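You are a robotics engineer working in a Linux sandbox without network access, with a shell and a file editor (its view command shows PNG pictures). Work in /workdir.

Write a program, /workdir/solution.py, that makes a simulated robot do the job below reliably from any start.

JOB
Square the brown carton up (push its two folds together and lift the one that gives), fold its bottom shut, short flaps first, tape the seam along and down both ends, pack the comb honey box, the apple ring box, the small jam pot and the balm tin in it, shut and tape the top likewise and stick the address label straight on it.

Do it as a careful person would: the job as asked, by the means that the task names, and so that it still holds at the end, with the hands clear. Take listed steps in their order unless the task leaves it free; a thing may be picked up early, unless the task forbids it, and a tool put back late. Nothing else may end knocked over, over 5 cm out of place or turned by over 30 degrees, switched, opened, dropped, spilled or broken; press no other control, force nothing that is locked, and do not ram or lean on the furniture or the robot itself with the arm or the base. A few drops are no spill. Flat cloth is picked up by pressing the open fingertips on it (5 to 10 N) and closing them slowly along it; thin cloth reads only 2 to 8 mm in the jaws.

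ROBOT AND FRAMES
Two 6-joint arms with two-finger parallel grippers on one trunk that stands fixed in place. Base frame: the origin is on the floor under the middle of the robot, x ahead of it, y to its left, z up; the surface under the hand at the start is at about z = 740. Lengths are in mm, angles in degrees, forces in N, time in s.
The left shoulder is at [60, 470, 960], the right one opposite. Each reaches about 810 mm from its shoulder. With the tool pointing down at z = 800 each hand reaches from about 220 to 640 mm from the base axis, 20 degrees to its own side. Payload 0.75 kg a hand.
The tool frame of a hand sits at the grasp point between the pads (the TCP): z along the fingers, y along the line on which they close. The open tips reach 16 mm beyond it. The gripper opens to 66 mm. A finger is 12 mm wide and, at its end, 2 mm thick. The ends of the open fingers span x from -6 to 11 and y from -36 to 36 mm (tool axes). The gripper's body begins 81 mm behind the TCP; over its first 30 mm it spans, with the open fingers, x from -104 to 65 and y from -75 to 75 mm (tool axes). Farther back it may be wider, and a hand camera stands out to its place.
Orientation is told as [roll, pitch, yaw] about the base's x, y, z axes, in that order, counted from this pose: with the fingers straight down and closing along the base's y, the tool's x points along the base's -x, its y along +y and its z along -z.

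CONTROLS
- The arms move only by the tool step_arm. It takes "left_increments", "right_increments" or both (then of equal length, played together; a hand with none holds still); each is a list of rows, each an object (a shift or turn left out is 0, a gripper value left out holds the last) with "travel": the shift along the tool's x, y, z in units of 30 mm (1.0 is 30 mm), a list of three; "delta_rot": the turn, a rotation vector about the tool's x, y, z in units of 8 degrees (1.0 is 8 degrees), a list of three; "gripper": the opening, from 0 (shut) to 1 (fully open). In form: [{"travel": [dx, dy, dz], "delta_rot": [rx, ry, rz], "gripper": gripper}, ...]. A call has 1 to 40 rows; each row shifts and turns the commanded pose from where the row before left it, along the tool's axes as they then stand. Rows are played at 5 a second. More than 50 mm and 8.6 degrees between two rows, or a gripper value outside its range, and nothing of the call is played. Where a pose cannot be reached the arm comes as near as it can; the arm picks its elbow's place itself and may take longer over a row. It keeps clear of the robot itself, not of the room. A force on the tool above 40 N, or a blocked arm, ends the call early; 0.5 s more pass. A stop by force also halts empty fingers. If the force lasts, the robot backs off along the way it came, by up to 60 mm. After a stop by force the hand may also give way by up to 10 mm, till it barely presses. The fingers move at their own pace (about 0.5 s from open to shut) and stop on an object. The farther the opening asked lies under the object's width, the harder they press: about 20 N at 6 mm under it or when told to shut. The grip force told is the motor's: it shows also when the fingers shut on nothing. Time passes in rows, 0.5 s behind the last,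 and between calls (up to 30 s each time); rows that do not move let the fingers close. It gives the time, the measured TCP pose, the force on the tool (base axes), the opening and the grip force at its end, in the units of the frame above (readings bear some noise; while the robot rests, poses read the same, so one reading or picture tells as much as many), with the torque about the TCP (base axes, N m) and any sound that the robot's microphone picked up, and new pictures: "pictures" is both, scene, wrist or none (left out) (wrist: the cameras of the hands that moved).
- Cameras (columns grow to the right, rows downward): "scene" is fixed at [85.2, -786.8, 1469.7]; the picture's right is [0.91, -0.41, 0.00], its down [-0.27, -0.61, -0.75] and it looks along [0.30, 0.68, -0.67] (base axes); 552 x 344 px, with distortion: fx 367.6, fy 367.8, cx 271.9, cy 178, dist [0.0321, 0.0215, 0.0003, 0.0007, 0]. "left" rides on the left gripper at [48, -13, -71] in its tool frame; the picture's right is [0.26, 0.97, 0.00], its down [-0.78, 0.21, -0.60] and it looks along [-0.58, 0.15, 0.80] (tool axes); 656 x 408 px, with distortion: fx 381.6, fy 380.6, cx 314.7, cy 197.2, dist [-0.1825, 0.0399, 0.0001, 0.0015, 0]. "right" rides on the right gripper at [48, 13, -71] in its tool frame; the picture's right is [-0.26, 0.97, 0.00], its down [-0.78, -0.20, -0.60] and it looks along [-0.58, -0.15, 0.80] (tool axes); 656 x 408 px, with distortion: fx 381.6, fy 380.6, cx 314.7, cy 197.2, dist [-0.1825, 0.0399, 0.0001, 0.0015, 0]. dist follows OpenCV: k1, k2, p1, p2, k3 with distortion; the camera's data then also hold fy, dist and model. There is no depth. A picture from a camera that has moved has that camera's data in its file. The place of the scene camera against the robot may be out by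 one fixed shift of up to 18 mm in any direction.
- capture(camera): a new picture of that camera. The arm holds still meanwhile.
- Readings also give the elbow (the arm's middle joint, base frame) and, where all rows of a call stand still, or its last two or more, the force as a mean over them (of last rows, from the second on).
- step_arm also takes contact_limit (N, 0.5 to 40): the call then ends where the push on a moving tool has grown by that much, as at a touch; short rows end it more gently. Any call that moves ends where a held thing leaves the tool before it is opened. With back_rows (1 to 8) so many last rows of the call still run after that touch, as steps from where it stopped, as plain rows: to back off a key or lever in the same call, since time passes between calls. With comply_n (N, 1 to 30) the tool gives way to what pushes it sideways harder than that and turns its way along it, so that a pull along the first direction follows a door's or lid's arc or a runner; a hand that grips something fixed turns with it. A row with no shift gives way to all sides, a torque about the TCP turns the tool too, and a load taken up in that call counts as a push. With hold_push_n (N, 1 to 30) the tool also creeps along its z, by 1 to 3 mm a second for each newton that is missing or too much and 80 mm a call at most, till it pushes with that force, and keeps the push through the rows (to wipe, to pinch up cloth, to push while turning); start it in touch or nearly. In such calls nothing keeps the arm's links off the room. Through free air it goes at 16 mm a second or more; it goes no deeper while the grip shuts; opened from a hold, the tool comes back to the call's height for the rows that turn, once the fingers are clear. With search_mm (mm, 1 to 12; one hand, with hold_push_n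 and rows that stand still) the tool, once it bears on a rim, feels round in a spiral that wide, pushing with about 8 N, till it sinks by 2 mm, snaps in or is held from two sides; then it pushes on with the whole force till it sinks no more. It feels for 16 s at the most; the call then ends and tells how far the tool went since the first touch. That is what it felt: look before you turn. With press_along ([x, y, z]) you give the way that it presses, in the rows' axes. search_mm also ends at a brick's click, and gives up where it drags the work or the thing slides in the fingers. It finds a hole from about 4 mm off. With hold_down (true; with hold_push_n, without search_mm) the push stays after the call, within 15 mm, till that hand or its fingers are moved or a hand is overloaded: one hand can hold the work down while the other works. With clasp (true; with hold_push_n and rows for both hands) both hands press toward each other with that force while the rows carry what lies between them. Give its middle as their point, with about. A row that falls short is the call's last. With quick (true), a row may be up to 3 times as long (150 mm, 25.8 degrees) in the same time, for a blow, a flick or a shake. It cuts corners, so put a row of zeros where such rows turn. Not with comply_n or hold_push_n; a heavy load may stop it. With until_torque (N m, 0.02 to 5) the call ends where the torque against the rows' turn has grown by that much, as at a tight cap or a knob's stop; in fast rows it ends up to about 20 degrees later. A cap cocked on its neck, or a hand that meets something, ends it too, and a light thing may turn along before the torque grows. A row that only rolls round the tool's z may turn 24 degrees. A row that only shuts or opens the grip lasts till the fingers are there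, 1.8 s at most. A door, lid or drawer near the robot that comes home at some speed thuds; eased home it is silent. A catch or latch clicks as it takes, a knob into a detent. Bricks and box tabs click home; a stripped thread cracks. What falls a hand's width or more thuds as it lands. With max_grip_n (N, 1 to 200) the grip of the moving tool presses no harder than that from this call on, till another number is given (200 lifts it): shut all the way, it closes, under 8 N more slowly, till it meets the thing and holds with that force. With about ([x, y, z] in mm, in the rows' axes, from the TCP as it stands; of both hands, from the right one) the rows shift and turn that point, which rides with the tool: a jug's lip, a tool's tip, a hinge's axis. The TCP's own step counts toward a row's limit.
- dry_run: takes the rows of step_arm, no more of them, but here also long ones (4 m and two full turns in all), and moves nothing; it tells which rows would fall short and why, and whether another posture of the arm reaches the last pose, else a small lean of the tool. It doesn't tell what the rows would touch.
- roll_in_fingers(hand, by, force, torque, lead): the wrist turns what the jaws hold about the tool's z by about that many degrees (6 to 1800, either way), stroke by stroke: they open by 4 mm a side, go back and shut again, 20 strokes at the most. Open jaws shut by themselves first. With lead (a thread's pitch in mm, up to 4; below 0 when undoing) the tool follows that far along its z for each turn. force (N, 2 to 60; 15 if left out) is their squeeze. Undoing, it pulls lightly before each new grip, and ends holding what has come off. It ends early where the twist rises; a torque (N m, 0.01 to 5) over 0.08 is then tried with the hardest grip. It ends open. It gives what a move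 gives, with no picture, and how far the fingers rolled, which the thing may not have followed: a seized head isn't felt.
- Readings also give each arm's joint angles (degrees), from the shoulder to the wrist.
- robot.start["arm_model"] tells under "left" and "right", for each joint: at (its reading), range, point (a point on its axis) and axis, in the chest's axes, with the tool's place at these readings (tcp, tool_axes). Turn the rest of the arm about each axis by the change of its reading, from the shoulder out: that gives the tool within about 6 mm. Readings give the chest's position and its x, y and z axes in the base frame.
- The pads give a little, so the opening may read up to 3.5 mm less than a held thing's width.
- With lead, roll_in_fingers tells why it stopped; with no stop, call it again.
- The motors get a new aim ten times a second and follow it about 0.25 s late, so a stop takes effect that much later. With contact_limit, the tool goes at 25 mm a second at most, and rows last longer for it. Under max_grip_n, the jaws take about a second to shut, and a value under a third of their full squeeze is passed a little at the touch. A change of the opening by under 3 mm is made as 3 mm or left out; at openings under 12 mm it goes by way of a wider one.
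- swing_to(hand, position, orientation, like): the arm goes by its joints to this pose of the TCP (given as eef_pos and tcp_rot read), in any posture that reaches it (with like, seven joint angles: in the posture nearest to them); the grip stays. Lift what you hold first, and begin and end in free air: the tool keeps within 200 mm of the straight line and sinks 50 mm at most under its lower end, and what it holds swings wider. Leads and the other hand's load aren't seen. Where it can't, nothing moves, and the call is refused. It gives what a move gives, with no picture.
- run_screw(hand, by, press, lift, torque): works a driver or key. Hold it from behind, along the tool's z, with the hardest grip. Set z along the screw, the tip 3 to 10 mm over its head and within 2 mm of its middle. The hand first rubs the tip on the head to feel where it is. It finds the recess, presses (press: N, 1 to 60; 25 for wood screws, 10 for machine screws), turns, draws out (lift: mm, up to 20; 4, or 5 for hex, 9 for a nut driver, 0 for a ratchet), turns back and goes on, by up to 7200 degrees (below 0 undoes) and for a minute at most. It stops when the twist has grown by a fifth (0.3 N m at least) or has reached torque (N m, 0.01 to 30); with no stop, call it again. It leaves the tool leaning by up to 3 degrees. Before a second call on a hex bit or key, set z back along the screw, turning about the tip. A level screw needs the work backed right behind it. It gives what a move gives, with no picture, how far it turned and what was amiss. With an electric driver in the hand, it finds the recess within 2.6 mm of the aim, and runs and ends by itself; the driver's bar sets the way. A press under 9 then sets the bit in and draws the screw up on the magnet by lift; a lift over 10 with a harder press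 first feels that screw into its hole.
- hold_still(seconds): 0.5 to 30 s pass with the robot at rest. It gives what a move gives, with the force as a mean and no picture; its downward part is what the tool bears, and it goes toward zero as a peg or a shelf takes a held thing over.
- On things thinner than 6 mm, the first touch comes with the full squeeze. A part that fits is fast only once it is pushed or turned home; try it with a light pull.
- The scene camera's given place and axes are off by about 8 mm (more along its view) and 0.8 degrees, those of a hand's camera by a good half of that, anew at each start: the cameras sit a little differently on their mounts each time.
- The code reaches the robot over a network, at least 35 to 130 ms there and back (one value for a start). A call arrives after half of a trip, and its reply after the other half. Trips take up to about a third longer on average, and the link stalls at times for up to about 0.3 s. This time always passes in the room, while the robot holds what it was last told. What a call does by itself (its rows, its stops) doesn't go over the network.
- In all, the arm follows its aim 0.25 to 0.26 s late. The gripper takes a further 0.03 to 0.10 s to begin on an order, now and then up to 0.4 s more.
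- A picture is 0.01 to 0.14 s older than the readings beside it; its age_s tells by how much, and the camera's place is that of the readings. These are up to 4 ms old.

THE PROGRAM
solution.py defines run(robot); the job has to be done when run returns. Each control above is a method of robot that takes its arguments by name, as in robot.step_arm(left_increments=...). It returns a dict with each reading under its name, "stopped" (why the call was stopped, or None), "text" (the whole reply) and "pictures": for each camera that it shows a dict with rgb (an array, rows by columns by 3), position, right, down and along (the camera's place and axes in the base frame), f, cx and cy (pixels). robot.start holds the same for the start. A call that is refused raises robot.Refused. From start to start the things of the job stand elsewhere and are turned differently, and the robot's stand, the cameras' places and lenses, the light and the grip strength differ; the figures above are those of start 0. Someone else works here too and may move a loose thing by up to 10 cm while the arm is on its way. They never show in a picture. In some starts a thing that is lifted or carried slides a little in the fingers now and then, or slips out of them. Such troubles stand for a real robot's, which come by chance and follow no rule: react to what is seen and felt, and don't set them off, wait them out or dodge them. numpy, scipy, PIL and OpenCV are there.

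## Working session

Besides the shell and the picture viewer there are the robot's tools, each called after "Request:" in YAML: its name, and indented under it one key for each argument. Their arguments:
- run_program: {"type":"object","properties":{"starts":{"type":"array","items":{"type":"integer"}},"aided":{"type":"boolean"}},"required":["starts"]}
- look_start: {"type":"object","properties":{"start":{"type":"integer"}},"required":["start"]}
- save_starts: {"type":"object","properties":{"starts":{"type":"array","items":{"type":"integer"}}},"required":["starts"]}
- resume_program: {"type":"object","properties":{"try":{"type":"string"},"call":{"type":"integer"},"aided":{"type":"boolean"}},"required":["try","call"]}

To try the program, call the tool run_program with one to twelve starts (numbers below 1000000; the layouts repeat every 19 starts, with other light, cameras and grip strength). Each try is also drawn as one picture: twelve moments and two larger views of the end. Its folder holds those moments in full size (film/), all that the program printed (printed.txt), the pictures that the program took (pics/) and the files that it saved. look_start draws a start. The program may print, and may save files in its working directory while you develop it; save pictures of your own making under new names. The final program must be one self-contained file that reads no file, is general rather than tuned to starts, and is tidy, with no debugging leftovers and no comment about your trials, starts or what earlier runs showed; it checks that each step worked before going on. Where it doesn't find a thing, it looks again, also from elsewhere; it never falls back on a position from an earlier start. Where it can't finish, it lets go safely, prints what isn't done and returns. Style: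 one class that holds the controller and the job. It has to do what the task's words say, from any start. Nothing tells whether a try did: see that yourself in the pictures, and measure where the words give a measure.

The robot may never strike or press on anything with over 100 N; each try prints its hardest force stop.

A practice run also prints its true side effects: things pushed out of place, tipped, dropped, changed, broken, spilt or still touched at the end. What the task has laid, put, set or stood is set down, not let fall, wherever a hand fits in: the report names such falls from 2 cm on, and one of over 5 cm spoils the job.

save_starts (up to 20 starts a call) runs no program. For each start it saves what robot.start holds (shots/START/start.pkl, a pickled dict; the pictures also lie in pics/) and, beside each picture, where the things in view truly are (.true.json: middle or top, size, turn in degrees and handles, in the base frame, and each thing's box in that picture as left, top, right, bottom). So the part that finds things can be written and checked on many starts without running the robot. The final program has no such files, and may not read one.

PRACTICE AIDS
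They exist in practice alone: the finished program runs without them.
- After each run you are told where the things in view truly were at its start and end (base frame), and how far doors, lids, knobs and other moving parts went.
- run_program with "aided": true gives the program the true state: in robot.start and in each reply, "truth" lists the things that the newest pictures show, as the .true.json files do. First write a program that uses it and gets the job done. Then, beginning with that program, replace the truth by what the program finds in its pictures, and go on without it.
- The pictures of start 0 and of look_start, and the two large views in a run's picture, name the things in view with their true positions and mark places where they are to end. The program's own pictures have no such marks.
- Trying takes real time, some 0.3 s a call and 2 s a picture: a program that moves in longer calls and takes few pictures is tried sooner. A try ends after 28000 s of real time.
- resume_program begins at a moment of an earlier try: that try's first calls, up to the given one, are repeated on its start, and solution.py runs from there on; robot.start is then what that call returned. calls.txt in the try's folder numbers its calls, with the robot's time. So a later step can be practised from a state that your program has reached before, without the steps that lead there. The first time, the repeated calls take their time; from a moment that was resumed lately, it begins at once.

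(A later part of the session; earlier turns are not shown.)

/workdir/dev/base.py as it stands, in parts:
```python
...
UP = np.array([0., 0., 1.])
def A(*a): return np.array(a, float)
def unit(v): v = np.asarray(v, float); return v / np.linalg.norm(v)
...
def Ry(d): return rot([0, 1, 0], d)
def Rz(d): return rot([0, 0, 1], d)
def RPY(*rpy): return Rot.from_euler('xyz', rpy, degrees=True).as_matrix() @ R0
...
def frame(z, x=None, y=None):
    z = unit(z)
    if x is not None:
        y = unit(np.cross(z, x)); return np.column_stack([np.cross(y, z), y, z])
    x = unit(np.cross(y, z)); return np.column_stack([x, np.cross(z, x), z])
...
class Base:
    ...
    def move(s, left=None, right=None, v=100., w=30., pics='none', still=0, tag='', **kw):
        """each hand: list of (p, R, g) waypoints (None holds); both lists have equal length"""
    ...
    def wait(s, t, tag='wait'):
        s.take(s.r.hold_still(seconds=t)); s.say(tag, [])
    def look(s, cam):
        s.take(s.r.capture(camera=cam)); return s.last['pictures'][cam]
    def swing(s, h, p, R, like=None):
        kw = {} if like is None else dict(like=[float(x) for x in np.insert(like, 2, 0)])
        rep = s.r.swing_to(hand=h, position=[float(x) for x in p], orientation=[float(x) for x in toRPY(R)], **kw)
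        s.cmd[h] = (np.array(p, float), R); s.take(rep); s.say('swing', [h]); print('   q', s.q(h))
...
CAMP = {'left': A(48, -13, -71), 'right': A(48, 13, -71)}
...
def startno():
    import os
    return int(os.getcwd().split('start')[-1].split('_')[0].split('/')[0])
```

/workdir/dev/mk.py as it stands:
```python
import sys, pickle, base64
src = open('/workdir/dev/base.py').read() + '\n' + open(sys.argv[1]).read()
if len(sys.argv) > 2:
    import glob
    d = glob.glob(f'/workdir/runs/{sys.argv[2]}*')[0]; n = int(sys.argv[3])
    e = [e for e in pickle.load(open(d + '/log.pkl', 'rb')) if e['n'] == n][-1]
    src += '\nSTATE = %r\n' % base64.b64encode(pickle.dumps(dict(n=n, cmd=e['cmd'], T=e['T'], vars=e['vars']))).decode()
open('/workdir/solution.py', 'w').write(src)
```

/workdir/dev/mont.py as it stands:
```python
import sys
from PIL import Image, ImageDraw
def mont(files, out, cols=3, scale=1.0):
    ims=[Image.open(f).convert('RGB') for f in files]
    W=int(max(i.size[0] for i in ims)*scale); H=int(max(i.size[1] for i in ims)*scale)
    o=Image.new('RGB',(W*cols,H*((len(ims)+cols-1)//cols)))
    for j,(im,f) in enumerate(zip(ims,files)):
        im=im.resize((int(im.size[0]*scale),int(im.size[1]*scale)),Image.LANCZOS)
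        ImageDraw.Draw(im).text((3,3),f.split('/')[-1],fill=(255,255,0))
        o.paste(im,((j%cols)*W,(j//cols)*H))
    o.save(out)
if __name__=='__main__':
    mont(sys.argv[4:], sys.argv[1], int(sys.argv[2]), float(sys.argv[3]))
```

Request:
run_program:
  starts: [5,24,43]
  aided: true

```text
start 5: the program ran to its end; ended at 18 s after 17 calls; force stops 0; side effects: none; picture: runs/006_start5/film.png
truly, at the start (base frame, mm): brown carton middle [358.0, -145.0, 742.0], turned -90.0 degrees; comb honey box middle [253.0, 70.0, 755.0], turned -87.0 degrees; brown carton inside top [313.0, -145.0, 828.0], turned -90.0 degrees; apple ring box middle [380.0, 79.0, 758.0], turned 174.0 degrees; small jam pot middle [292.0, 238.0, 759.0], turned 8.0 degrees; balm tin middle [435.0, 207.0, 753.0], turned -171.0 degrees; address label middle [503.0, 100.0, 815.0], turned -90.0 degrees; label feeder middle [529.0, 100.0, 777.0], turned -90.0 degrees; brown carton left wall middle [358.0, -110.0, 749.0], turned to 2.0 degrees (shut 90.0, open 0.0); brown carton left bottom flap middle [268.0, -110.0, 749.0], turned to 0.0 degrees (shut 90.0, open 0.0); brown carton front bottom flap middle [264.0, -145.0, 742.0], turned to 0.0 degrees (shut 90.0, open 0.0); brown carton left top flap middle [448.0, -110.0, 749.0], turned to 0.0 degrees (shut 90.0, open 0.0); brown carton back wall middle [358.0, -315.0, 752.0], turned to 178.0 degrees (shut 90.0, open 0.0); brown carton back bottom flap middle [264.0, -315.0, 752.0], turned to 0.0 degrees (shut 90.0, open 0.0); brown carton front top flap middle [452.0, -145.0, 742.0], turned to 0.0 degrees (shut 90.0, open 0.0); brown carton back top flap middle [452.0, -315.0, 752.0], turned to 0.0 degrees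 (shut 90.0, open 0.0)
truly, at the end (base frame, mm): brown carton middle [358.0, -145.0, 742.0], turned -90.0 degrees; comb honey box middle [253.0, 70.0, 755.0], turned -87.0 degrees; brown carton inside top [313.0, -145.0, 828.0], turned -90.0 degrees; apple ring box middle [380.0, 79.0, 758.0], turned 174.0 degrees; small jam pot middle [292.0, 238.0, 759.0], turned 8.0 degrees; balm tin middle [435.0, 207.0, 753.0], turned -171.0 degrees; address label middle [503.0, 100.0, 815.0], turned -90.0 degrees; brown carton left wall middle [358.0, -110.0, 749.0], turned to 2.0 degrees (shut 90.0, open 0.0); brown carton left top flap middle [448.0, -110.0, 749.0], turned to 0.0 degrees (shut 90.0, open 0.0); brown carton front top flap middle [452.0, -145.0, 742.0], turned to 0.0 degrees (shut 90.0, open 0.0); brown carton left bottom flap middle [268.0, -110.0, 749.0], turned to 0.0 degrees (shut 90.0, open 0.0); brown carton front bottom flap middle [264.0, -145.0, 742.0], turned to 0.0 degrees (shut 90.0, open 0.0); label feeder middle [529.0, 100.0, 777.0], turned -90.0 degrees; brown carton back wall middle [358.0, -315.0, 752.0], turned to 178.0 degrees (shut 90.0, open 0.0); brown carton back top flap middle [452.0, -315.0, 752.0], turned to 0.0 degrees (shut 90.0, open 0.0); brown carton back bottom flap middle [264.0, -315.0, 752.0], turned to 0.0 degrees (shut 90.0, open 0.0)
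truly, parts that move: brown carton left wall turns from 90 (shut) to 0 (open) degrees: 2 at the start, 2 to 2 on the way, 2 at the end; brown carton left bottom flap turns from 90 (shut) to 0 (open) degrees: 0 at the start, 0 to 0 on the way, 0 at the end; brown carton front bottom flap turns from 90 (shut) to 0 (open) degrees: 0 at the start, 0 to 0 on the way, 0 at the end; brown carton left top flap turns from 90 (shut) to 0 (open) degrees: 0 at the start, 0 to 0 on the way, 0 at the end; brown carton back wall turns from 90 (shut) to 0 (open) degrees: 178 at the start, 178 to 178 on the way, 178 at the end; brown carton back bottom flap turns from 90 (shut) to 0 (open) degrees: 0 at the start, 0 to 0 on the way, 0 at the end; brown carton front top flap turns from 90 (shut) to 0 (open) degrees: 0 at the start, 0 to 0 on the way, 0 at the end; brown carton back top flap turns from 90 (shut) to 0 (open) degrees: 0 at the start, 0 to 0 on the way, 0 at the end

start 24: the program ran to its end; ended at 20 s after 15 calls; force stops 0; side effects: none; picture: runs/006_start24/film.png
truly, at the start (base frame, mm): brown carton middle [358.0, -145.0, 742.0], turned -90.0 degrees; comb honey box middle [253.0, 70.0, 755.0], turned -87.0 degrees; brown carton inside top [313.0, -145.0, 828.0], turned -90.0 degrees; apple ring box middle [380.0, 79.0, 758.0], turned 174.0 degrees; small jam pot middle [292.0, 238.0, 759.0], turned 8.0 degrees; balm tin middle [435.0, 207.0, 753.0], turned -171.0 degrees; address label middle [503.0, 100.0, 815.0], turned -90.0 degrees; label feeder middle [529.0, 100.0, 777.0], turned -90.0 degrees; brown carton left bottom flap middle [268.0, -110.0, 749.0], turned to 0.0 degrees (shut 90.0, open 0.0); brown carton left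 wall middle [358.0, -110.0, 749.0], turned to 2.0 degrees (shut 90.0, open 0.0); brown carton front bottom flap middle [264.0, -145.0, 742.0], turned to 0.0 degrees (shut 90.0, open 0.0); brown carton back bottom flap middle [264.0, -315.0, 752.0], turned to 0.0 degrees (shut 90.0, open 0.0); brown carton back wall middle [358.0, -315.0, 752.0], turned to 178.0 degrees (shut 90.0, open 0.0); brown carton left top flap middle [448.0, -110.0, 749.0], turned to 0.0 degrees (shut 90.0, open 0.0); brown carton front top flap middle [452.0, -145.0, 742.0], turned to 0.0 degrees (shut 90.0, open 0.0); brown carton right bottom flap middle [268.0, -350.0, 745.0], turned to -0.0 degrees (shut 90.0, open 0.0)
truly, at the end (base frame, mm): brown carton middle [358.0, -145.0, 742.0], turned -90.0 degrees; comb honey box middle [253.0, 70.0, 755.0], turned -87.0 degrees; apple ring box middle [380.0, 79.0, 758.0], turned 174.0 degrees; small jam pot middle [292.0, 238.0, 759.0], turned 8.0 degrees; balm tin middle [435.0, 207.0, 753.0], turned -171.0 degrees; address label middle [503.0, 100.0, 815.0], turned -90.0 degrees; red tape gun middle [383.0, -581.0, 769.0], turned 2.0 degrees; brown carton right bottom flap middle [268.0, -350.0, 745.0], turned to -0.0 degrees (shut 90.0, open 0.0); brown carton right wall middle [358.0, -350.0, 745.0], turned to 2.0 degrees (shut 90.0, open 0.0); brown carton back bottom flap middle [264.0, -315.0, 752.0], turned to 0.0 degrees (shut 90.0, open 0.0); brown carton back wall middle [358.0, -315.0, 752.0], turned to 178.0 degrees (shut 90.0, open 0.0); brown carton right top flap middle [448.0, -350.0, 745.0], turned to -0.0 degrees (shut 90.0, open 0.0); label feeder middle [529.0, 100.0, 777.0], turned -90.0 degrees; brown carton back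 top flap middle [452.0, -315.0, 752.0], turned to 0.0 degrees (shut 90.0, open 0.0); brown carton left wall middle [358.0, -110.0, 749.0], turned to 2.0 degrees (shut 90.0, open 0.0); brown carton left bottom flap middle [268.0, -110.0, 749.0], turned to 0.0 degrees (shut 90.0, open 0.0)
truly, parts that move: brown carton left bottom flap turns from 90 (shut) to 0 (open) degrees: 0 at the start, 0 to 0 on the way, 0 at the end; brown carton left wall turns from 90 (shut) to 0 (open) degrees: 2 at the start, 2 to 2 on the way, 2 at the end; brown carton front bottom flap turns from 90 (shut) to 0 (open) degrees: 0 at the start, 0 to 0 on the way, 0 at the end; brown carton back bottom flap turns from 90 (shut) to 0 (open) degrees: 0 at the start, 0 to 0 on the way, 0 at the end; brown carton back wall turns from 90 (shut) to 0 (open) degrees: 178 at the start, 178 to 178 on the way, 178 at the end; brown carton left top flap turns from 90 (shut) to 0 (open) degrees: 0 at the start, 0 to 0 on the way, 0 at the end; brown carton front top flap turns from 90 (shut) to 0 (open) degrees: 0 at the start, 0 to 0 on the way, 0 at the end; brown carton right bottom flap turns from 90 (shut) to 0 (open) degrees: -0 at the start, -0 to -0 on the way, -0 at the end

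start 43: the program ran to its end; ended at 28 s after 12 calls; force stops 0; side effects: parcel gun is still touched; picture: runs/006_start43/film.png
truly, at the start (base frame, mm): brown carton middle [358.0, -145.0, 742.0], turned -90.0 degrees; comb honey box middle [253.0, 70.0, 755.0], turned -87.0 degrees; brown carton inside top [313.0, -145.0, 828.0], turned -90.0 degrees; apple ring box middle [380.0, 79.0, 758.0], turned 174.0 degrees; small jam pot middle [292.0, 238.0, 759.0], turned 8.0 degrees; balm tin middle [435.0, 207.0, 753.0], turned -171.0 degrees; address label middle [503.0, 100.0, 815.0], turned -90.0 degrees; label feeder middle [529.0, 100.0, 777.0], turned -90.0 degrees; brown carton left wall middle [358.0, -110.0, 749.0], turned to 2.0 degrees (shut 90.0, open 0.0); brown carton left bottom flap middle [268.0, -110.0, 749.0], turned to 0.0 degrees (shut 90.0, open 0.0); brown carton front bottom flap middle [264.0, -145.0, 742.0], turned to 0.0 degrees (shut 90.0, open 0.0); brown carton left top flap middle [448.0, -110.0, 749.0], turned to 0.0 degrees (shut 90.0, open 0.0); brown carton front top flap middle [452.0, -145.0, 742.0], turned to 0.0 degrees (shut 90.0, open 0.0); brown carton back wall middle [358.0, -315.0, 752.0], turned to 178.0 degrees (shut 90.0, open 0.0); brown carton back bottom flap middle [264.0, -315.0, 752.0], turned to 0.0 degrees (shut 90.0, open 0.0); brown carton back top flap middle [452.0, -315.0, 752.0], turned to 0.0 degrees (shut 90.0, open 0.0)
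truly, at the end (base frame, mm): comb honey box middle [253.0, 70.0, 755.0], turned -87.0 degrees; brown carton inside top [313.0, -145.0, 828.0], turned -90.0 degrees; apple ring box middle [380.0, 79.0, 758.0], turned 174.0 degrees; balm tin middle [435.0, 207.0, 753.0], turned -171.0 degrees; address label middle [503.0, 100.0, 815.0], turned -90.0 degrees; red tape gun middle [365.0, -191.0, 977.0], turned 140.0 degrees; brown carton left wall middle [358.0, -110.0, 749.0], turned to 2.0 degrees (shut 90.0, open 0.0); brown carton left bottom flap middle [268.0, -110.0, 749.0], turned to 0.0 degrees (shut 90.0, open 0.0); brown carton left top flap middle [448.0, -110.0, 749.0], turned to 0.0 degrees (shut 90.0, open 0.0); brown carton front bottom flap middle [264.0, -145.0, 742.0], turned to 0.0 degrees (shut 90.0, open 0.0); label feeder middle [529.0, 100.0, 777.0], turned -90.0 degrees; brown carton front top flap middle [452.0, -145.0, 742.0], turned to 0.0 degrees (shut 90.0, open 0.0); brown carton back wall middle [358.0, -315.0, 752.0], turned to 178.0 degrees (shut 90.0, open 0.0); brown carton back top flap middle [452.0, -315.0, 752.0], turned to 0.0 degrees (shut 90.0, open 0.0); brown carton right wall middle [358.0, -350.0, 745.0], turned to 2.0 degrees (shut 90.0, open 0.0); brown carton right top flap middle [448.0, -350.0, 745.0], turned to -0.0 degrees (shut 90.0, open 0.0)
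truly, parts that move: brown carton left wall turns from 90 (shut) to 0 (open) degrees: 2 at the start, 2 to 2 on the way, 2 at the end; brown carton left bottom flap turns from 90 (shut) to 0 (open) degrees: 0 at the start, 0 to 0 on the way, 0 at the end; brown carton front bottom flap turns from 90 (shut) to 0 (open) degrees: 0 at the start, 0 to 0 on the way, 0 at the end; brown carton left top flap turns from 90 (shut) to 0 (open) degrees: 0 at the start, 0 to 0 on the way, 0 at the end; brown carton front top flap turns from 90 (shut) to 0 (open) degrees: 0 at the start, 0 to 0 on the way, 0 at the end; brown carton back wall turns from 90 (shut) to 0 (open) degrees: 178 at the start, 178 to 178 on the way, 178 at the end; brown carton back bottom flap turns from 90 (shut) to 0 (open) degrees: 0 at the start, 0 to 0 on the way, 0 at the end; brown carton back top flap turns from 90 (shut) to 0 (open) degrees: 0 at the start, 0 to 0 on the way, 0 at the end
```

```bash
cd /workdir; for d in $(ls -d runs/* | tail -3); do echo $d; cat $d/out.txt | cut -c1-200 | grep -v '^   q'; done; python3 dev/mont.py v/m.png 3 1 $(ls runs/006_start5/c*_left.png | tail -n +2);  python3 dev/mont.py v/m2.png 3 1 $(ls runs/006_start24/c*_right.png | tail -n +2); python3 dev/mont.py v/m3.png 3 1 $(ls runs/006_start43/c*.png | tail -n +6)
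```

```text
runs/006_start24
#1 4s R[ 399.5 -448.3 1004.1] e[-0.5 1.7 4.1] F[1.7 0.1 5.5] g65.9 C[358, -145, 742] y-90.0 t0 W2.0 
#2 5s swing R[ 387.3 -573.1 978. ] e[-2.1 1.7 -4.4] F[-11.7  4.7 -1.9] g65.9 C[358, -145, 742] y-90.0 t0 W2.0 
#4 7s swing R[ 508.8 -553.3 837.2] e[-3.6 0.3 -5.2] F[-18.7  5.2  1.2] g65.9 C[358, -145, 742] y-90.0 t0 W2.0 
#6 9s swing R[ 504.1 -491.7 815.3] e[ -5.1 -0.7 -18.3] F[12.4 0.7 -3.4] g65.9 C[358, -145, 742] y-90.0 t0 W2.0 
#8 12s swing R[ 494.7 -615.9 829. ] e[-4.5 2.5 -5.3] F[-11.2  5.1  0.7] g65.9 C[358, -145, 742] y-90.0 t0 W2.0 
#10 16s swing R[ 545.7 -517.6 830.2] e[-4.8 -0.2 -6.5] F[-11.1  1.7  1.9] g65.9 C[358, -145, 742] y-90.0 t0 W2.0 
#12 18s swing R[ 342.8 -647.9 844.2] e[-0.6 2.4 -9.4] F[ 4.2 -6.7 -4.3] g65.9 C[358, -145, 742] y-90.0 t0 W2.0 
#14 20s swing R[ 312.6 -583.2 848. ] e[-1.1 0.6 -5.5] F[ 4.6 -6.5 -4.1] g65.9 C[358, -145, 742] y-90.0 t0 W2.0 
runs/006_start43
#1 4s L[ 381.4 149.9 1037.6] e[ 1.4 -0.1 -12.4] F[-0.6 0.5 -5.4] g66.0 R[ 315.9 -600.4 812.3] e[-1.9 6. -1.7] F[-6.8 3.5 2.7] g66.0 C[358, -145, 742] y-90.0 t0 W2.0 G[392, -576, 769] y10.0 t0 h[303, -
#2 6s R[ 321.7 -603.7 765.8] e[3.9 2.7 1.8] F[ 3. -1.2 3.2] g66.0 C[358, -145, 742] y-90.0 t0 W2.0 G[392, -576, 769] y10.0 t0 h[303, -609, 769] 
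#3 8s R[ 321.6 -603.6 765.2] e[3.8 2.8 1.2] F[ 3.1 -2.  8.3] g22.2 C[358, -145, 742] y-90.0 t0 W2.0 G[392, -575, 769] y9.0 t0 h[302, -607, 769] 
#4 12s R[ 487.8 -574.9 947.1] e[-4.6 0.7 -6.6] F[-12.2  2.1 -6.4] g21.7 C[358, -145, 742] y-90.0 t0 W2.0 G[534, -552, 879] y8.0 t55 h[484, -576, 956] 
#5 14s R[ 491.6 -575.5 1012.5] e[ -0.8  0.1 -21.2] F[-2.8 0.3 -9.7] g21.7 C[358, -145, 742] y-90.0 t0 W2.0 G[535, -552, 943] y8.0 t57 h[488, -577, 1022] 
#6 19s R[ 398.5 -201.1 1057.3] e[-1.5 -1.1 -2.7] F[ 0.4 -1. -2.9] g21.7 C[358, -145, 742] y-90.0 t0 W2.0 G[452, -184, 989] y-3.0 t54 h[397, -199, 1065] 
#7 22s swing L[330.  4.5 933. ] e[ 1.1  2.3 -22. ] F[ 6. -10. -1.] g66.0 C[358, -145, 742] y-90.0 t0 W2.0 G[452, -184, 988] y-3.0 t54 h[397, -199, 1065] 
#9 25s R[ 398.4 -201.2 1057.8] e[-1.6 -1.2 -2.2] F[-6.1 -5.4 -6.9] g21.7 C[358, -145, 742] y-90.0 t0 W2.0 G[385, -166, 976] y85.0 t71 h[400, -197, 1065] 
#11 27s R[ 399.8 -200.5 1057.6] e[-0.2 -0.5 -2.4] F[-2.2 -1.7 -4.2] g21.7 C[358, -145, 742] y-90.0 t0 W2.0 G[365, -191, 977] y140.0 t71 h[399, -197, 1065] 
runs/006_start5
#1 2s L[380.9 197.6 992.5] e[ 0.9 -2.4 -7.5] F[ 8.9 -6.9 1.5] g66.0 C[358, -145, 742] y-90.0 t0 W2.0 
#2 4s R[ 395. -100.8 952.8] e[-5. -0.8 2.8] F[ -9.6 -10.5 -2.6] g66.0 C[358, -145, 742] y-90.0 t0 W2.0 
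#3 5s R[ 395.5 -100.1 952.5] e[-4.5 -0.1 2.5] F[-8.6 -8.9 -1.8] g66.0 C[358, -145, 742] y-90.0 t0 W2.0 
  refused it found no way there; nothing moved
  refused it found no way there; nothing moved
#4 7s R[396.8 -99.3 952.6] e[-3.2 0.7 2.6] F[-7.4 -7.6 -2.6] g0.0 C[358, -145, 742] y-90.0 t0 W2.0 
#6 10s R[ 398.3 -100.5 951.9] e[-1.7 -0.5 1.9] F[-9.3 -9.5 -3. ] g0.0 C[358, -145, 742] y-90.0 t0 W2.0 
#8 12s R[ 398.6 -100.2 952.2] e[-1.4 -0.2 2.2] F[-8.6 -9.5 -2.4] g65.8 C[358, -145, 742] y-90.0 t0 W2.0 
#10 14s R[399.3 -99.4 952.8] e[-0.7 0.6 2.8] F[-2.3 -2.5 0.4] g29.8 C[358, -145, 742] y-90.0 t0 W2.0 
  IK! right [ 400. -100.  950.] [  47.4   30.8   66.3    0.    82.9 -172.1] [ 47.4  30.8  66.3   0.   82.9 179.9]
#12 17s R[399.2 -99.4 952.8] e[-0.8 0.6 2.8] F[-2.7 -3.9 0.1] g0.0 C[358, -145, 742] y-90.0 t0 W2.0 
  IK! right [ 400.  -116.7  960. ] [  47.6   30.7   66.    -0.2   83.3 -174.8] [46.1 27.8 69.3  0.  82.8 83.6]
#14 18s R[397.9 -98.2 952.7] e[ -2.1 101.8 -57.3] F[ 0.1 -0.6 0.9] g66.0 C[358, -145, 742] y-90.0 t0 W2.0 
```

View /workdir/v/m2.png

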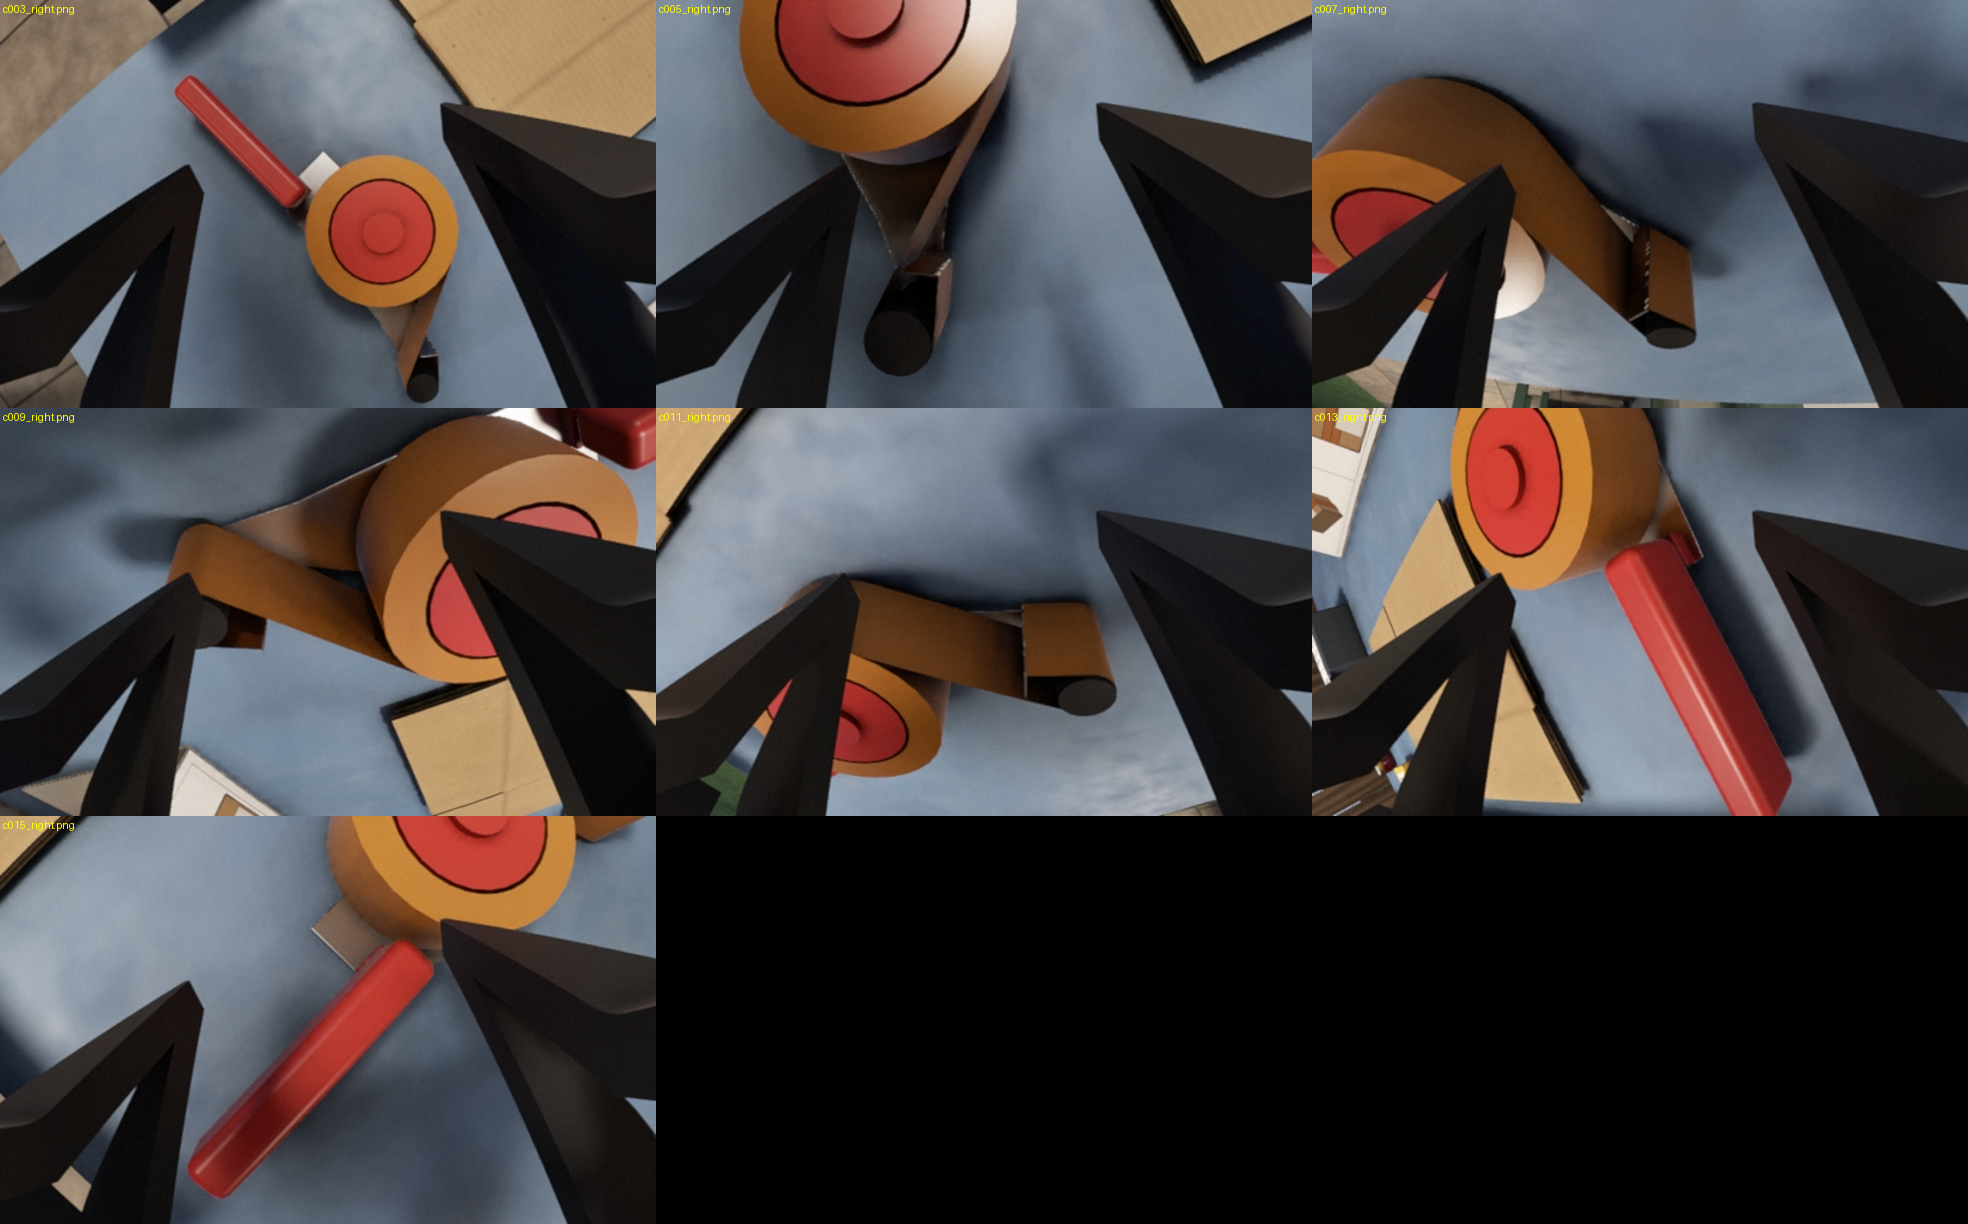

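View /workdir/v/m3.png

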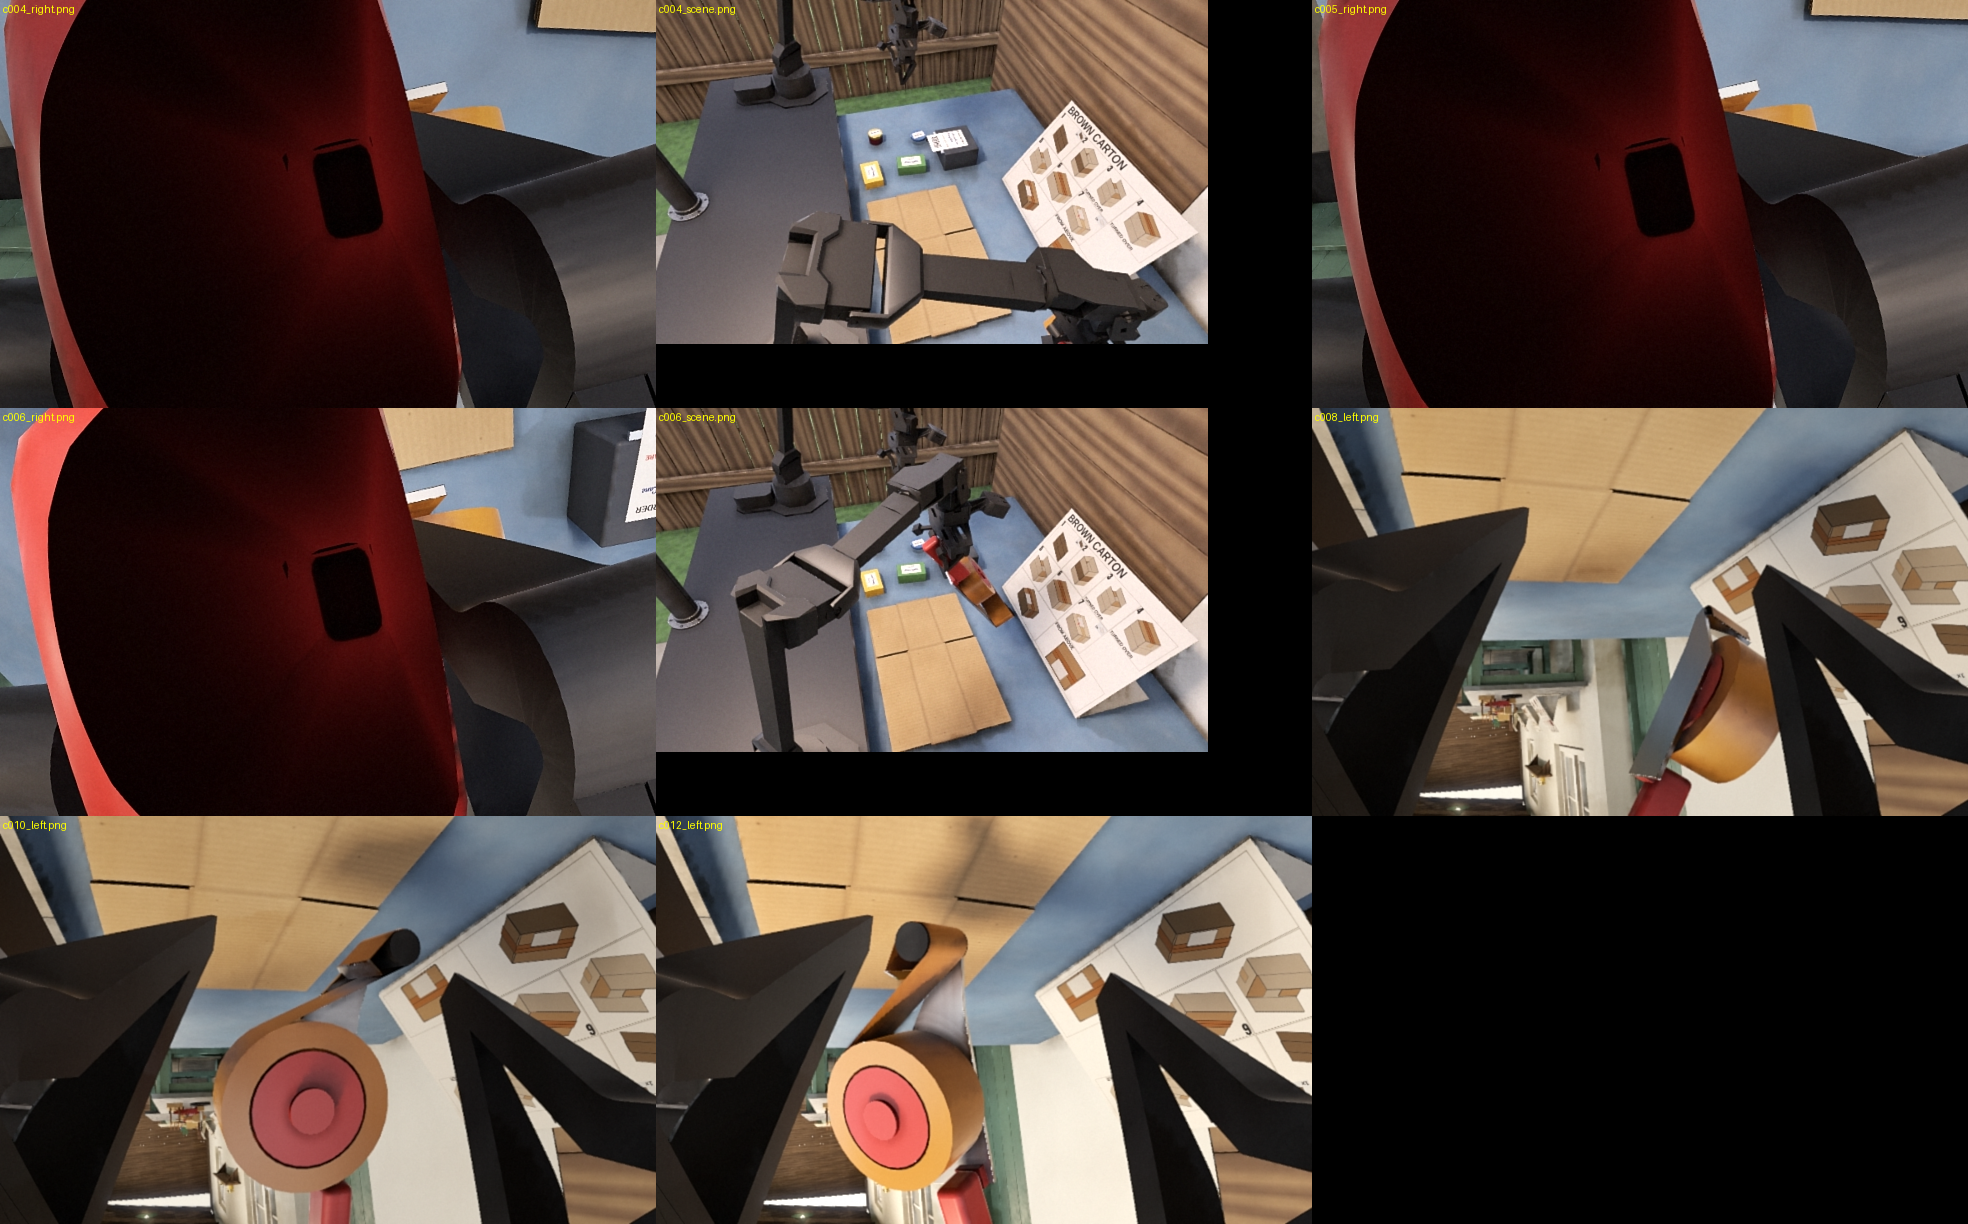

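```bash
cd /workdir && cat > dev/cam.py <<'EOF'
import numpy as np, cv2, pickle, glob, sys
sys.path.insert(0,'/workdir/dev')
from base import A, Rz, Rx, Ry, RPY, Rot, unit, fk, ik, margin, frame, UP, toRPY, rot
class Cam:
    def __init__(s, p, rgb=None):
        s.p = np.array(p['position'], float); M = np.column_stack([p['right'], p['down'], p['along']]); u, _, vt = np.linalg.svd(M); s.R = u @ vt
        s.K = np.array([[p['f'], 0, p['cx']], [0, p.get('fy', p['f']), p['cy']], [0, 0, 1.]]); s.d = np.array(p.get('dist', np.zeros(5)), float); s.rgb = p.get('rgb', rgb)
    def proj(s, P):
        Q = (np.asarray(P, float).reshape(-1, 3) - s.p) @ s.R
        return cv2.projectPoints(Q, np.zeros(3), np.zeros(3), s.K, s.d)[0].reshape(np.shape(P)[:-1] + (2,))
    def ray(s, uv):
        n = cv2.undistortPointsIter(np.asarray(uv, float).reshape(-1, 1, 2), s.K, s.d, None, None, (3, 30, 1e-8)).reshape(-1, 2)
        return (np.c_[n, np.ones(len(n))] @ s.R.T).reshape(np.shape(uv)[:-1] + (3,))
    def hit(s, uv, z):
        d = s.ray(uv); return s.p + d * ((z - s.p[2]) / d[..., 2])[..., None]
def rundir(r): return glob.glob(f'/workdir/runs/{r}')[0] if '*' in r else f'/workdir/runs/{r}'
def load(r): return pickle.load(open(rundir(r) + '/log.pkl', 'rb'))
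def getcam(r, n, c):
    e = [e for e in load(r) if e['n'] == n and c in e['pics']][-1]
    return Cam(e['pics'][c], cv2.imread(rundir(r) + f'/c{n:03d}_{c}.png')[..., ::-1].copy()), e
def ortho(cam, o, ex, ey, xr, yr, k=3, grid=10):
    xs = np.arange(xr[0], xr[1], 1 / k); ys = np.arange(yr[1], yr[0], -1 / k)
    P = o + xs[None, :, None] * ex + ys[:, None, None] * ey
    uv = cam.proj(P).astype(np.float32); im = cv2.remap(cam.rgb, uv[..., 0], uv[..., 1], cv2.INTER_CUBIC)
    ov = im.copy()
    for x in range(int(np.ceil(xr[0] / grid)) * grid, int(xr[1]), grid):
        cv2.line(ov, (int((x - xr[0]) * k), 0), (int((x - xr[0]) * k), im.shape[0]), (255, 255, 0) if x % 50 == 0 else (200, 200, 200), 1)
    for y in range(int(np.ceil(yr[0] / grid)) * grid, int(yr[1]), grid):
        cv2.line(ov, (0, int((yr[1] - y) * k)), (im.shape[1], int((yr[1] - y) * k)), (255, 255, 0) if y % 50 == 0 else (200, 200, 200), 1)
    im = cv2.addWeighted(im, .7, ov, .3, 0)
    for x in range(int(np.ceil(xr[0] / 50)) * 50, int(xr[1]), 50): cv2.putText(im, str(x), (int((x - xr[0]) * k), 12), 0, .45, (0, 255, 0))
    for y in range(int(np.ceil(yr[0] / 50)) * 50, int(yr[1]), 50): cv2.putText(im, str(y), (0, int((yr[1] - y) * k)), 0, .45, (0, 255, 0))
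    return im
def save(f, im): cv2.imwrite(f, im[..., ::-1])
EOF
cat > /tmp/a.py <<'EOF'
import sys; sys.path.insert(0,'/workdir/dev')
from cam import *
cam,e=getcam('006_start24',3,'right')
ex=Rz(10)@A(1,0,0); ey=Rz(10)@A(0,1,0)
a=ortho(cam,A(392,-576,796),ex,ey,(-180,190),(-90,90),k=4)
cam,e=getcam('006_start24',5,'right'); cam.rgb=(255*(cam.rgb/255.)**.6).astype(np.uint8)
b=ortho(cam,A(392,-576,794),ex,ey,(10,195),(-70,10),k=8)
save('/workdir/v/m.png',np.vstack([a,b]))
EOF
python3 /tmp/a.py; python3 dev/mont.py v/m2.png 3 1 $(ls runs/006_start5/c*_left.png | tail -n +2 | head -3)
```

```text
(no output)
```

View /workdir/v/m.png

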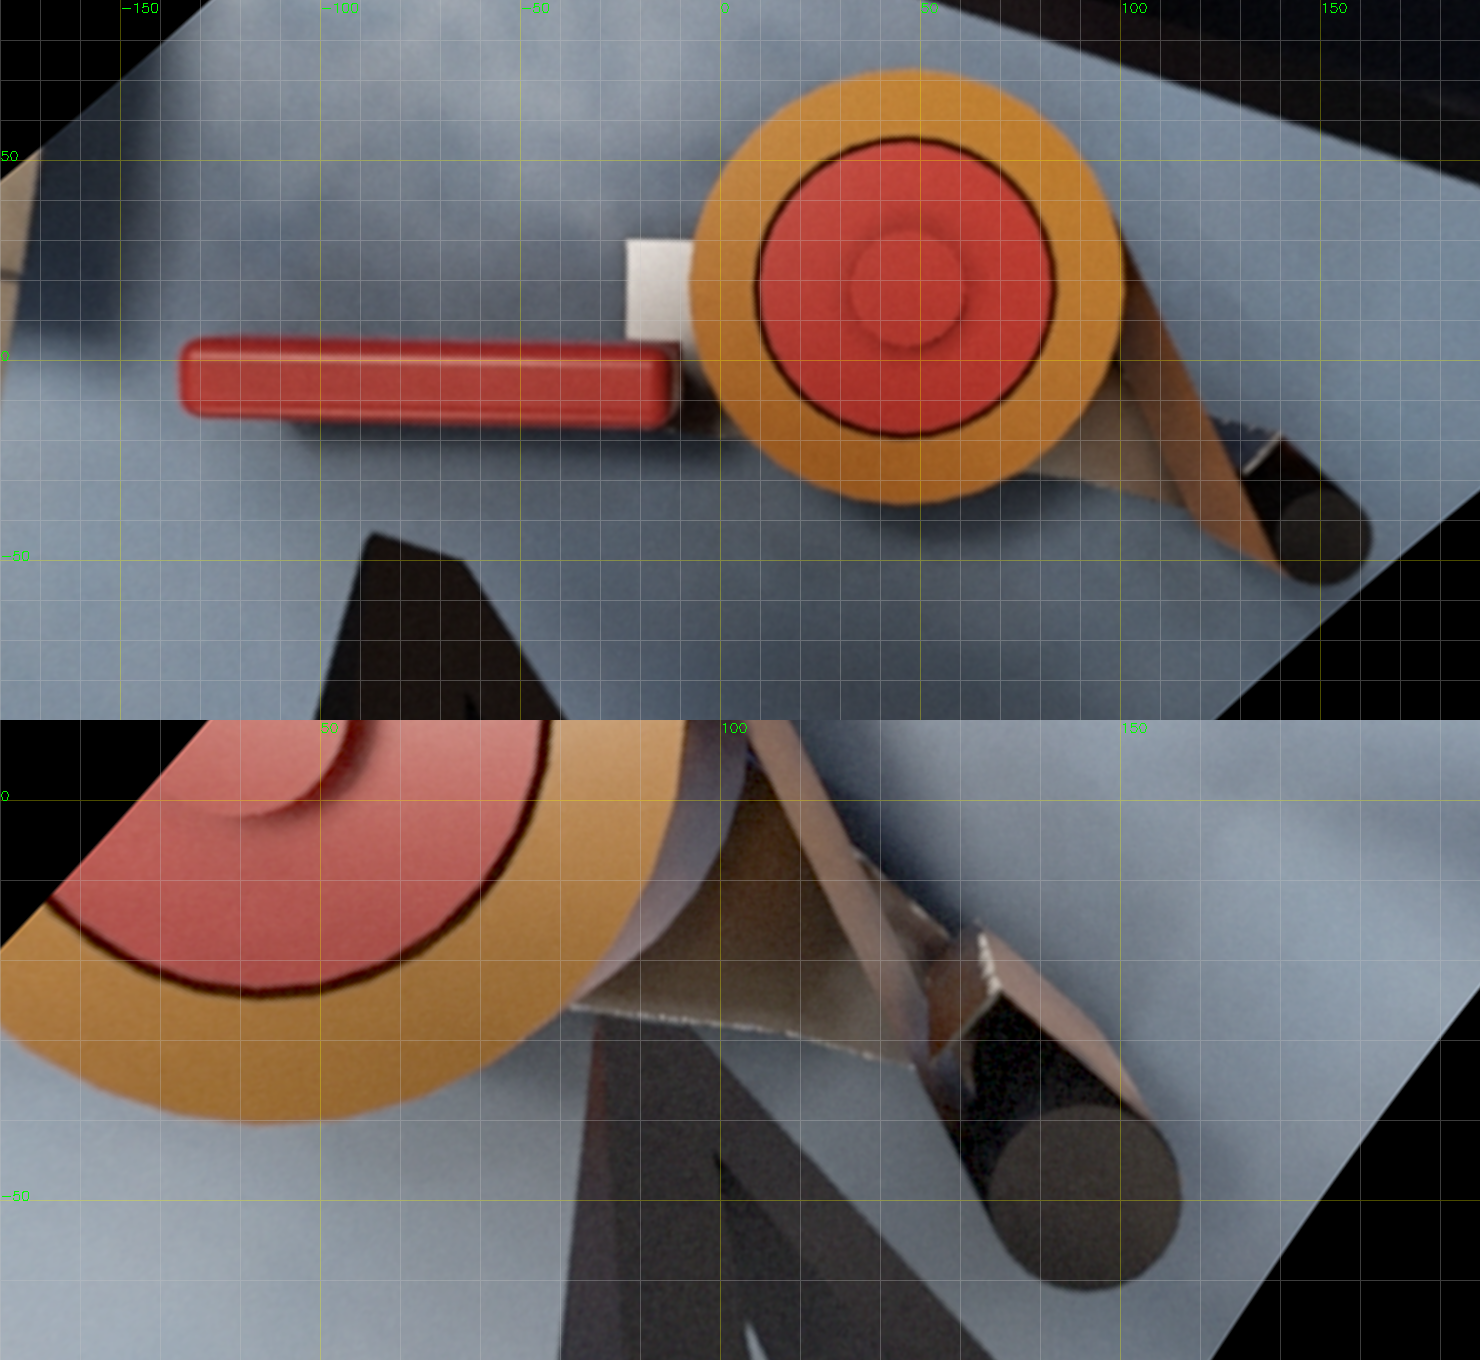

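```bash
cd /workdir && cat > dev/e3.py <<'EOF'
tip = lambda p, R: np.array(p) - 16 * R[:, 2]
def expA(b):
    P = A(420, -150, 900)
    b.move(left=(A(380, 250, 1000), RPY(0, 0, 0), 66), right=(P, RPY(0, 0, 0), 66), v=150)
    d = unit(A(0.3, -1, -0.1)); R = frame(d, x=A(0, 0, 1)) @ Ry(35)
    eye = P + A(0, 0, 90) - 290 * d
    b.move(left=(eye - R @ CAMP['left'], R), v=150, w=40, still=1, pics='wrist')
    for yaw, g in ((17, 66), (17, 0), (107, 0), (107, 66)):
        b.move(right=(P, RPY(0, 0, yaw), g), w=40, still=2); b.look('left')
def square(b, mode):
    b.vars['ends'] = ('bottom', 'top')
    c = A(*b.T['brown carton']['centre'])
    yl = c[1] + 120; hinge = A(c[0], c[1] - 120, 743)
    s, co = lambda a: np.sin(np.radians(a)), lambda a: np.cos(np.radians(a))
    RL = frame(A(0, -s(20), -co(20)), x=[0, 1, 0])
    if mode == 0: RR = lambda t: frame(A(0, s(t), -co(t)), x=[0, -1, 0]); off = lambda R: R @ A(-6, 0, 16)
    else: RR = lambda t: frame(A(0, s(t), -co(t)), x=[-1, 0, 0]); off = lambda R: R @ A(0, -33, 16)
    offl = RL @ A(-6, 0, 16)
    pl = A(c[0], yl + 15, 740); pr = hinge + A(0, -185, -3); R = RR(15)
    b.move(left=(pl - offl + 50 * UP, RL, 66), right=(pr - off(R) + 70 * UP, R, 66), v=150, w=40, pics='wrist', still=1)
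    b.move(left=(pl - offl + 0 * UP, RL), v=60, contact_limit=8)
    b.move(right=(pr - off(R) - 10 * UP, R), v=60, contact_limit=8, pics='wrist')
    b.move(left=(b.cmd['left'][0] + A(0, -15, -3),), right=(b.cmd['right'][0] + A(0, 15, 0),), v=30, still=1)
    for i in range(3): b.move(right=(b.cmd['right'][0] + A(0, 5, 3),), v=30, still=1, pics='both' if i == 2 else 'none')
    for a in (10, 20, 40, 55):
        r = 160 if mode == 0 else 155; R = RR(15 + a * .6)
        b.move(right=(hinge + A(0, -r * co(a), r * s(a)) - off(R), R), v=50, pics='scene' if a in (20, 55) else 'none', still=1)
    RL2 = frame(A(0, -s(45), -co(45)), x=[0, 1, 0])
    b.move(left=(b.cmd['left'][0] + A(0, 5, 15), RL2), still=1)
    for a in (70, 90, 105):
        R = RR(min(15 + a * .6, 60))
        b.move(right=(hinge + A(0, -r * co(a), r * s(a)) - off(R), R), v=50, pics='scene' if a in (90,) else 'none', still=1)
    b.move(right=(b.cmd['right'][0] + A(0, -40, 0),), v=40, still=2)
    b.move(right=(b.cmd['right'][0] + A(0, -80, 30),), v=60, still=2, pics='scene')
    b.wait(3)
def exp(b): {5: expA, 24: lambda b: square(b, 0), 43: lambda b: square(b, 1)}[startno()](b)
EOF
python3 dev/mk.py dev/e3.py
```

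```text
(no output)
```

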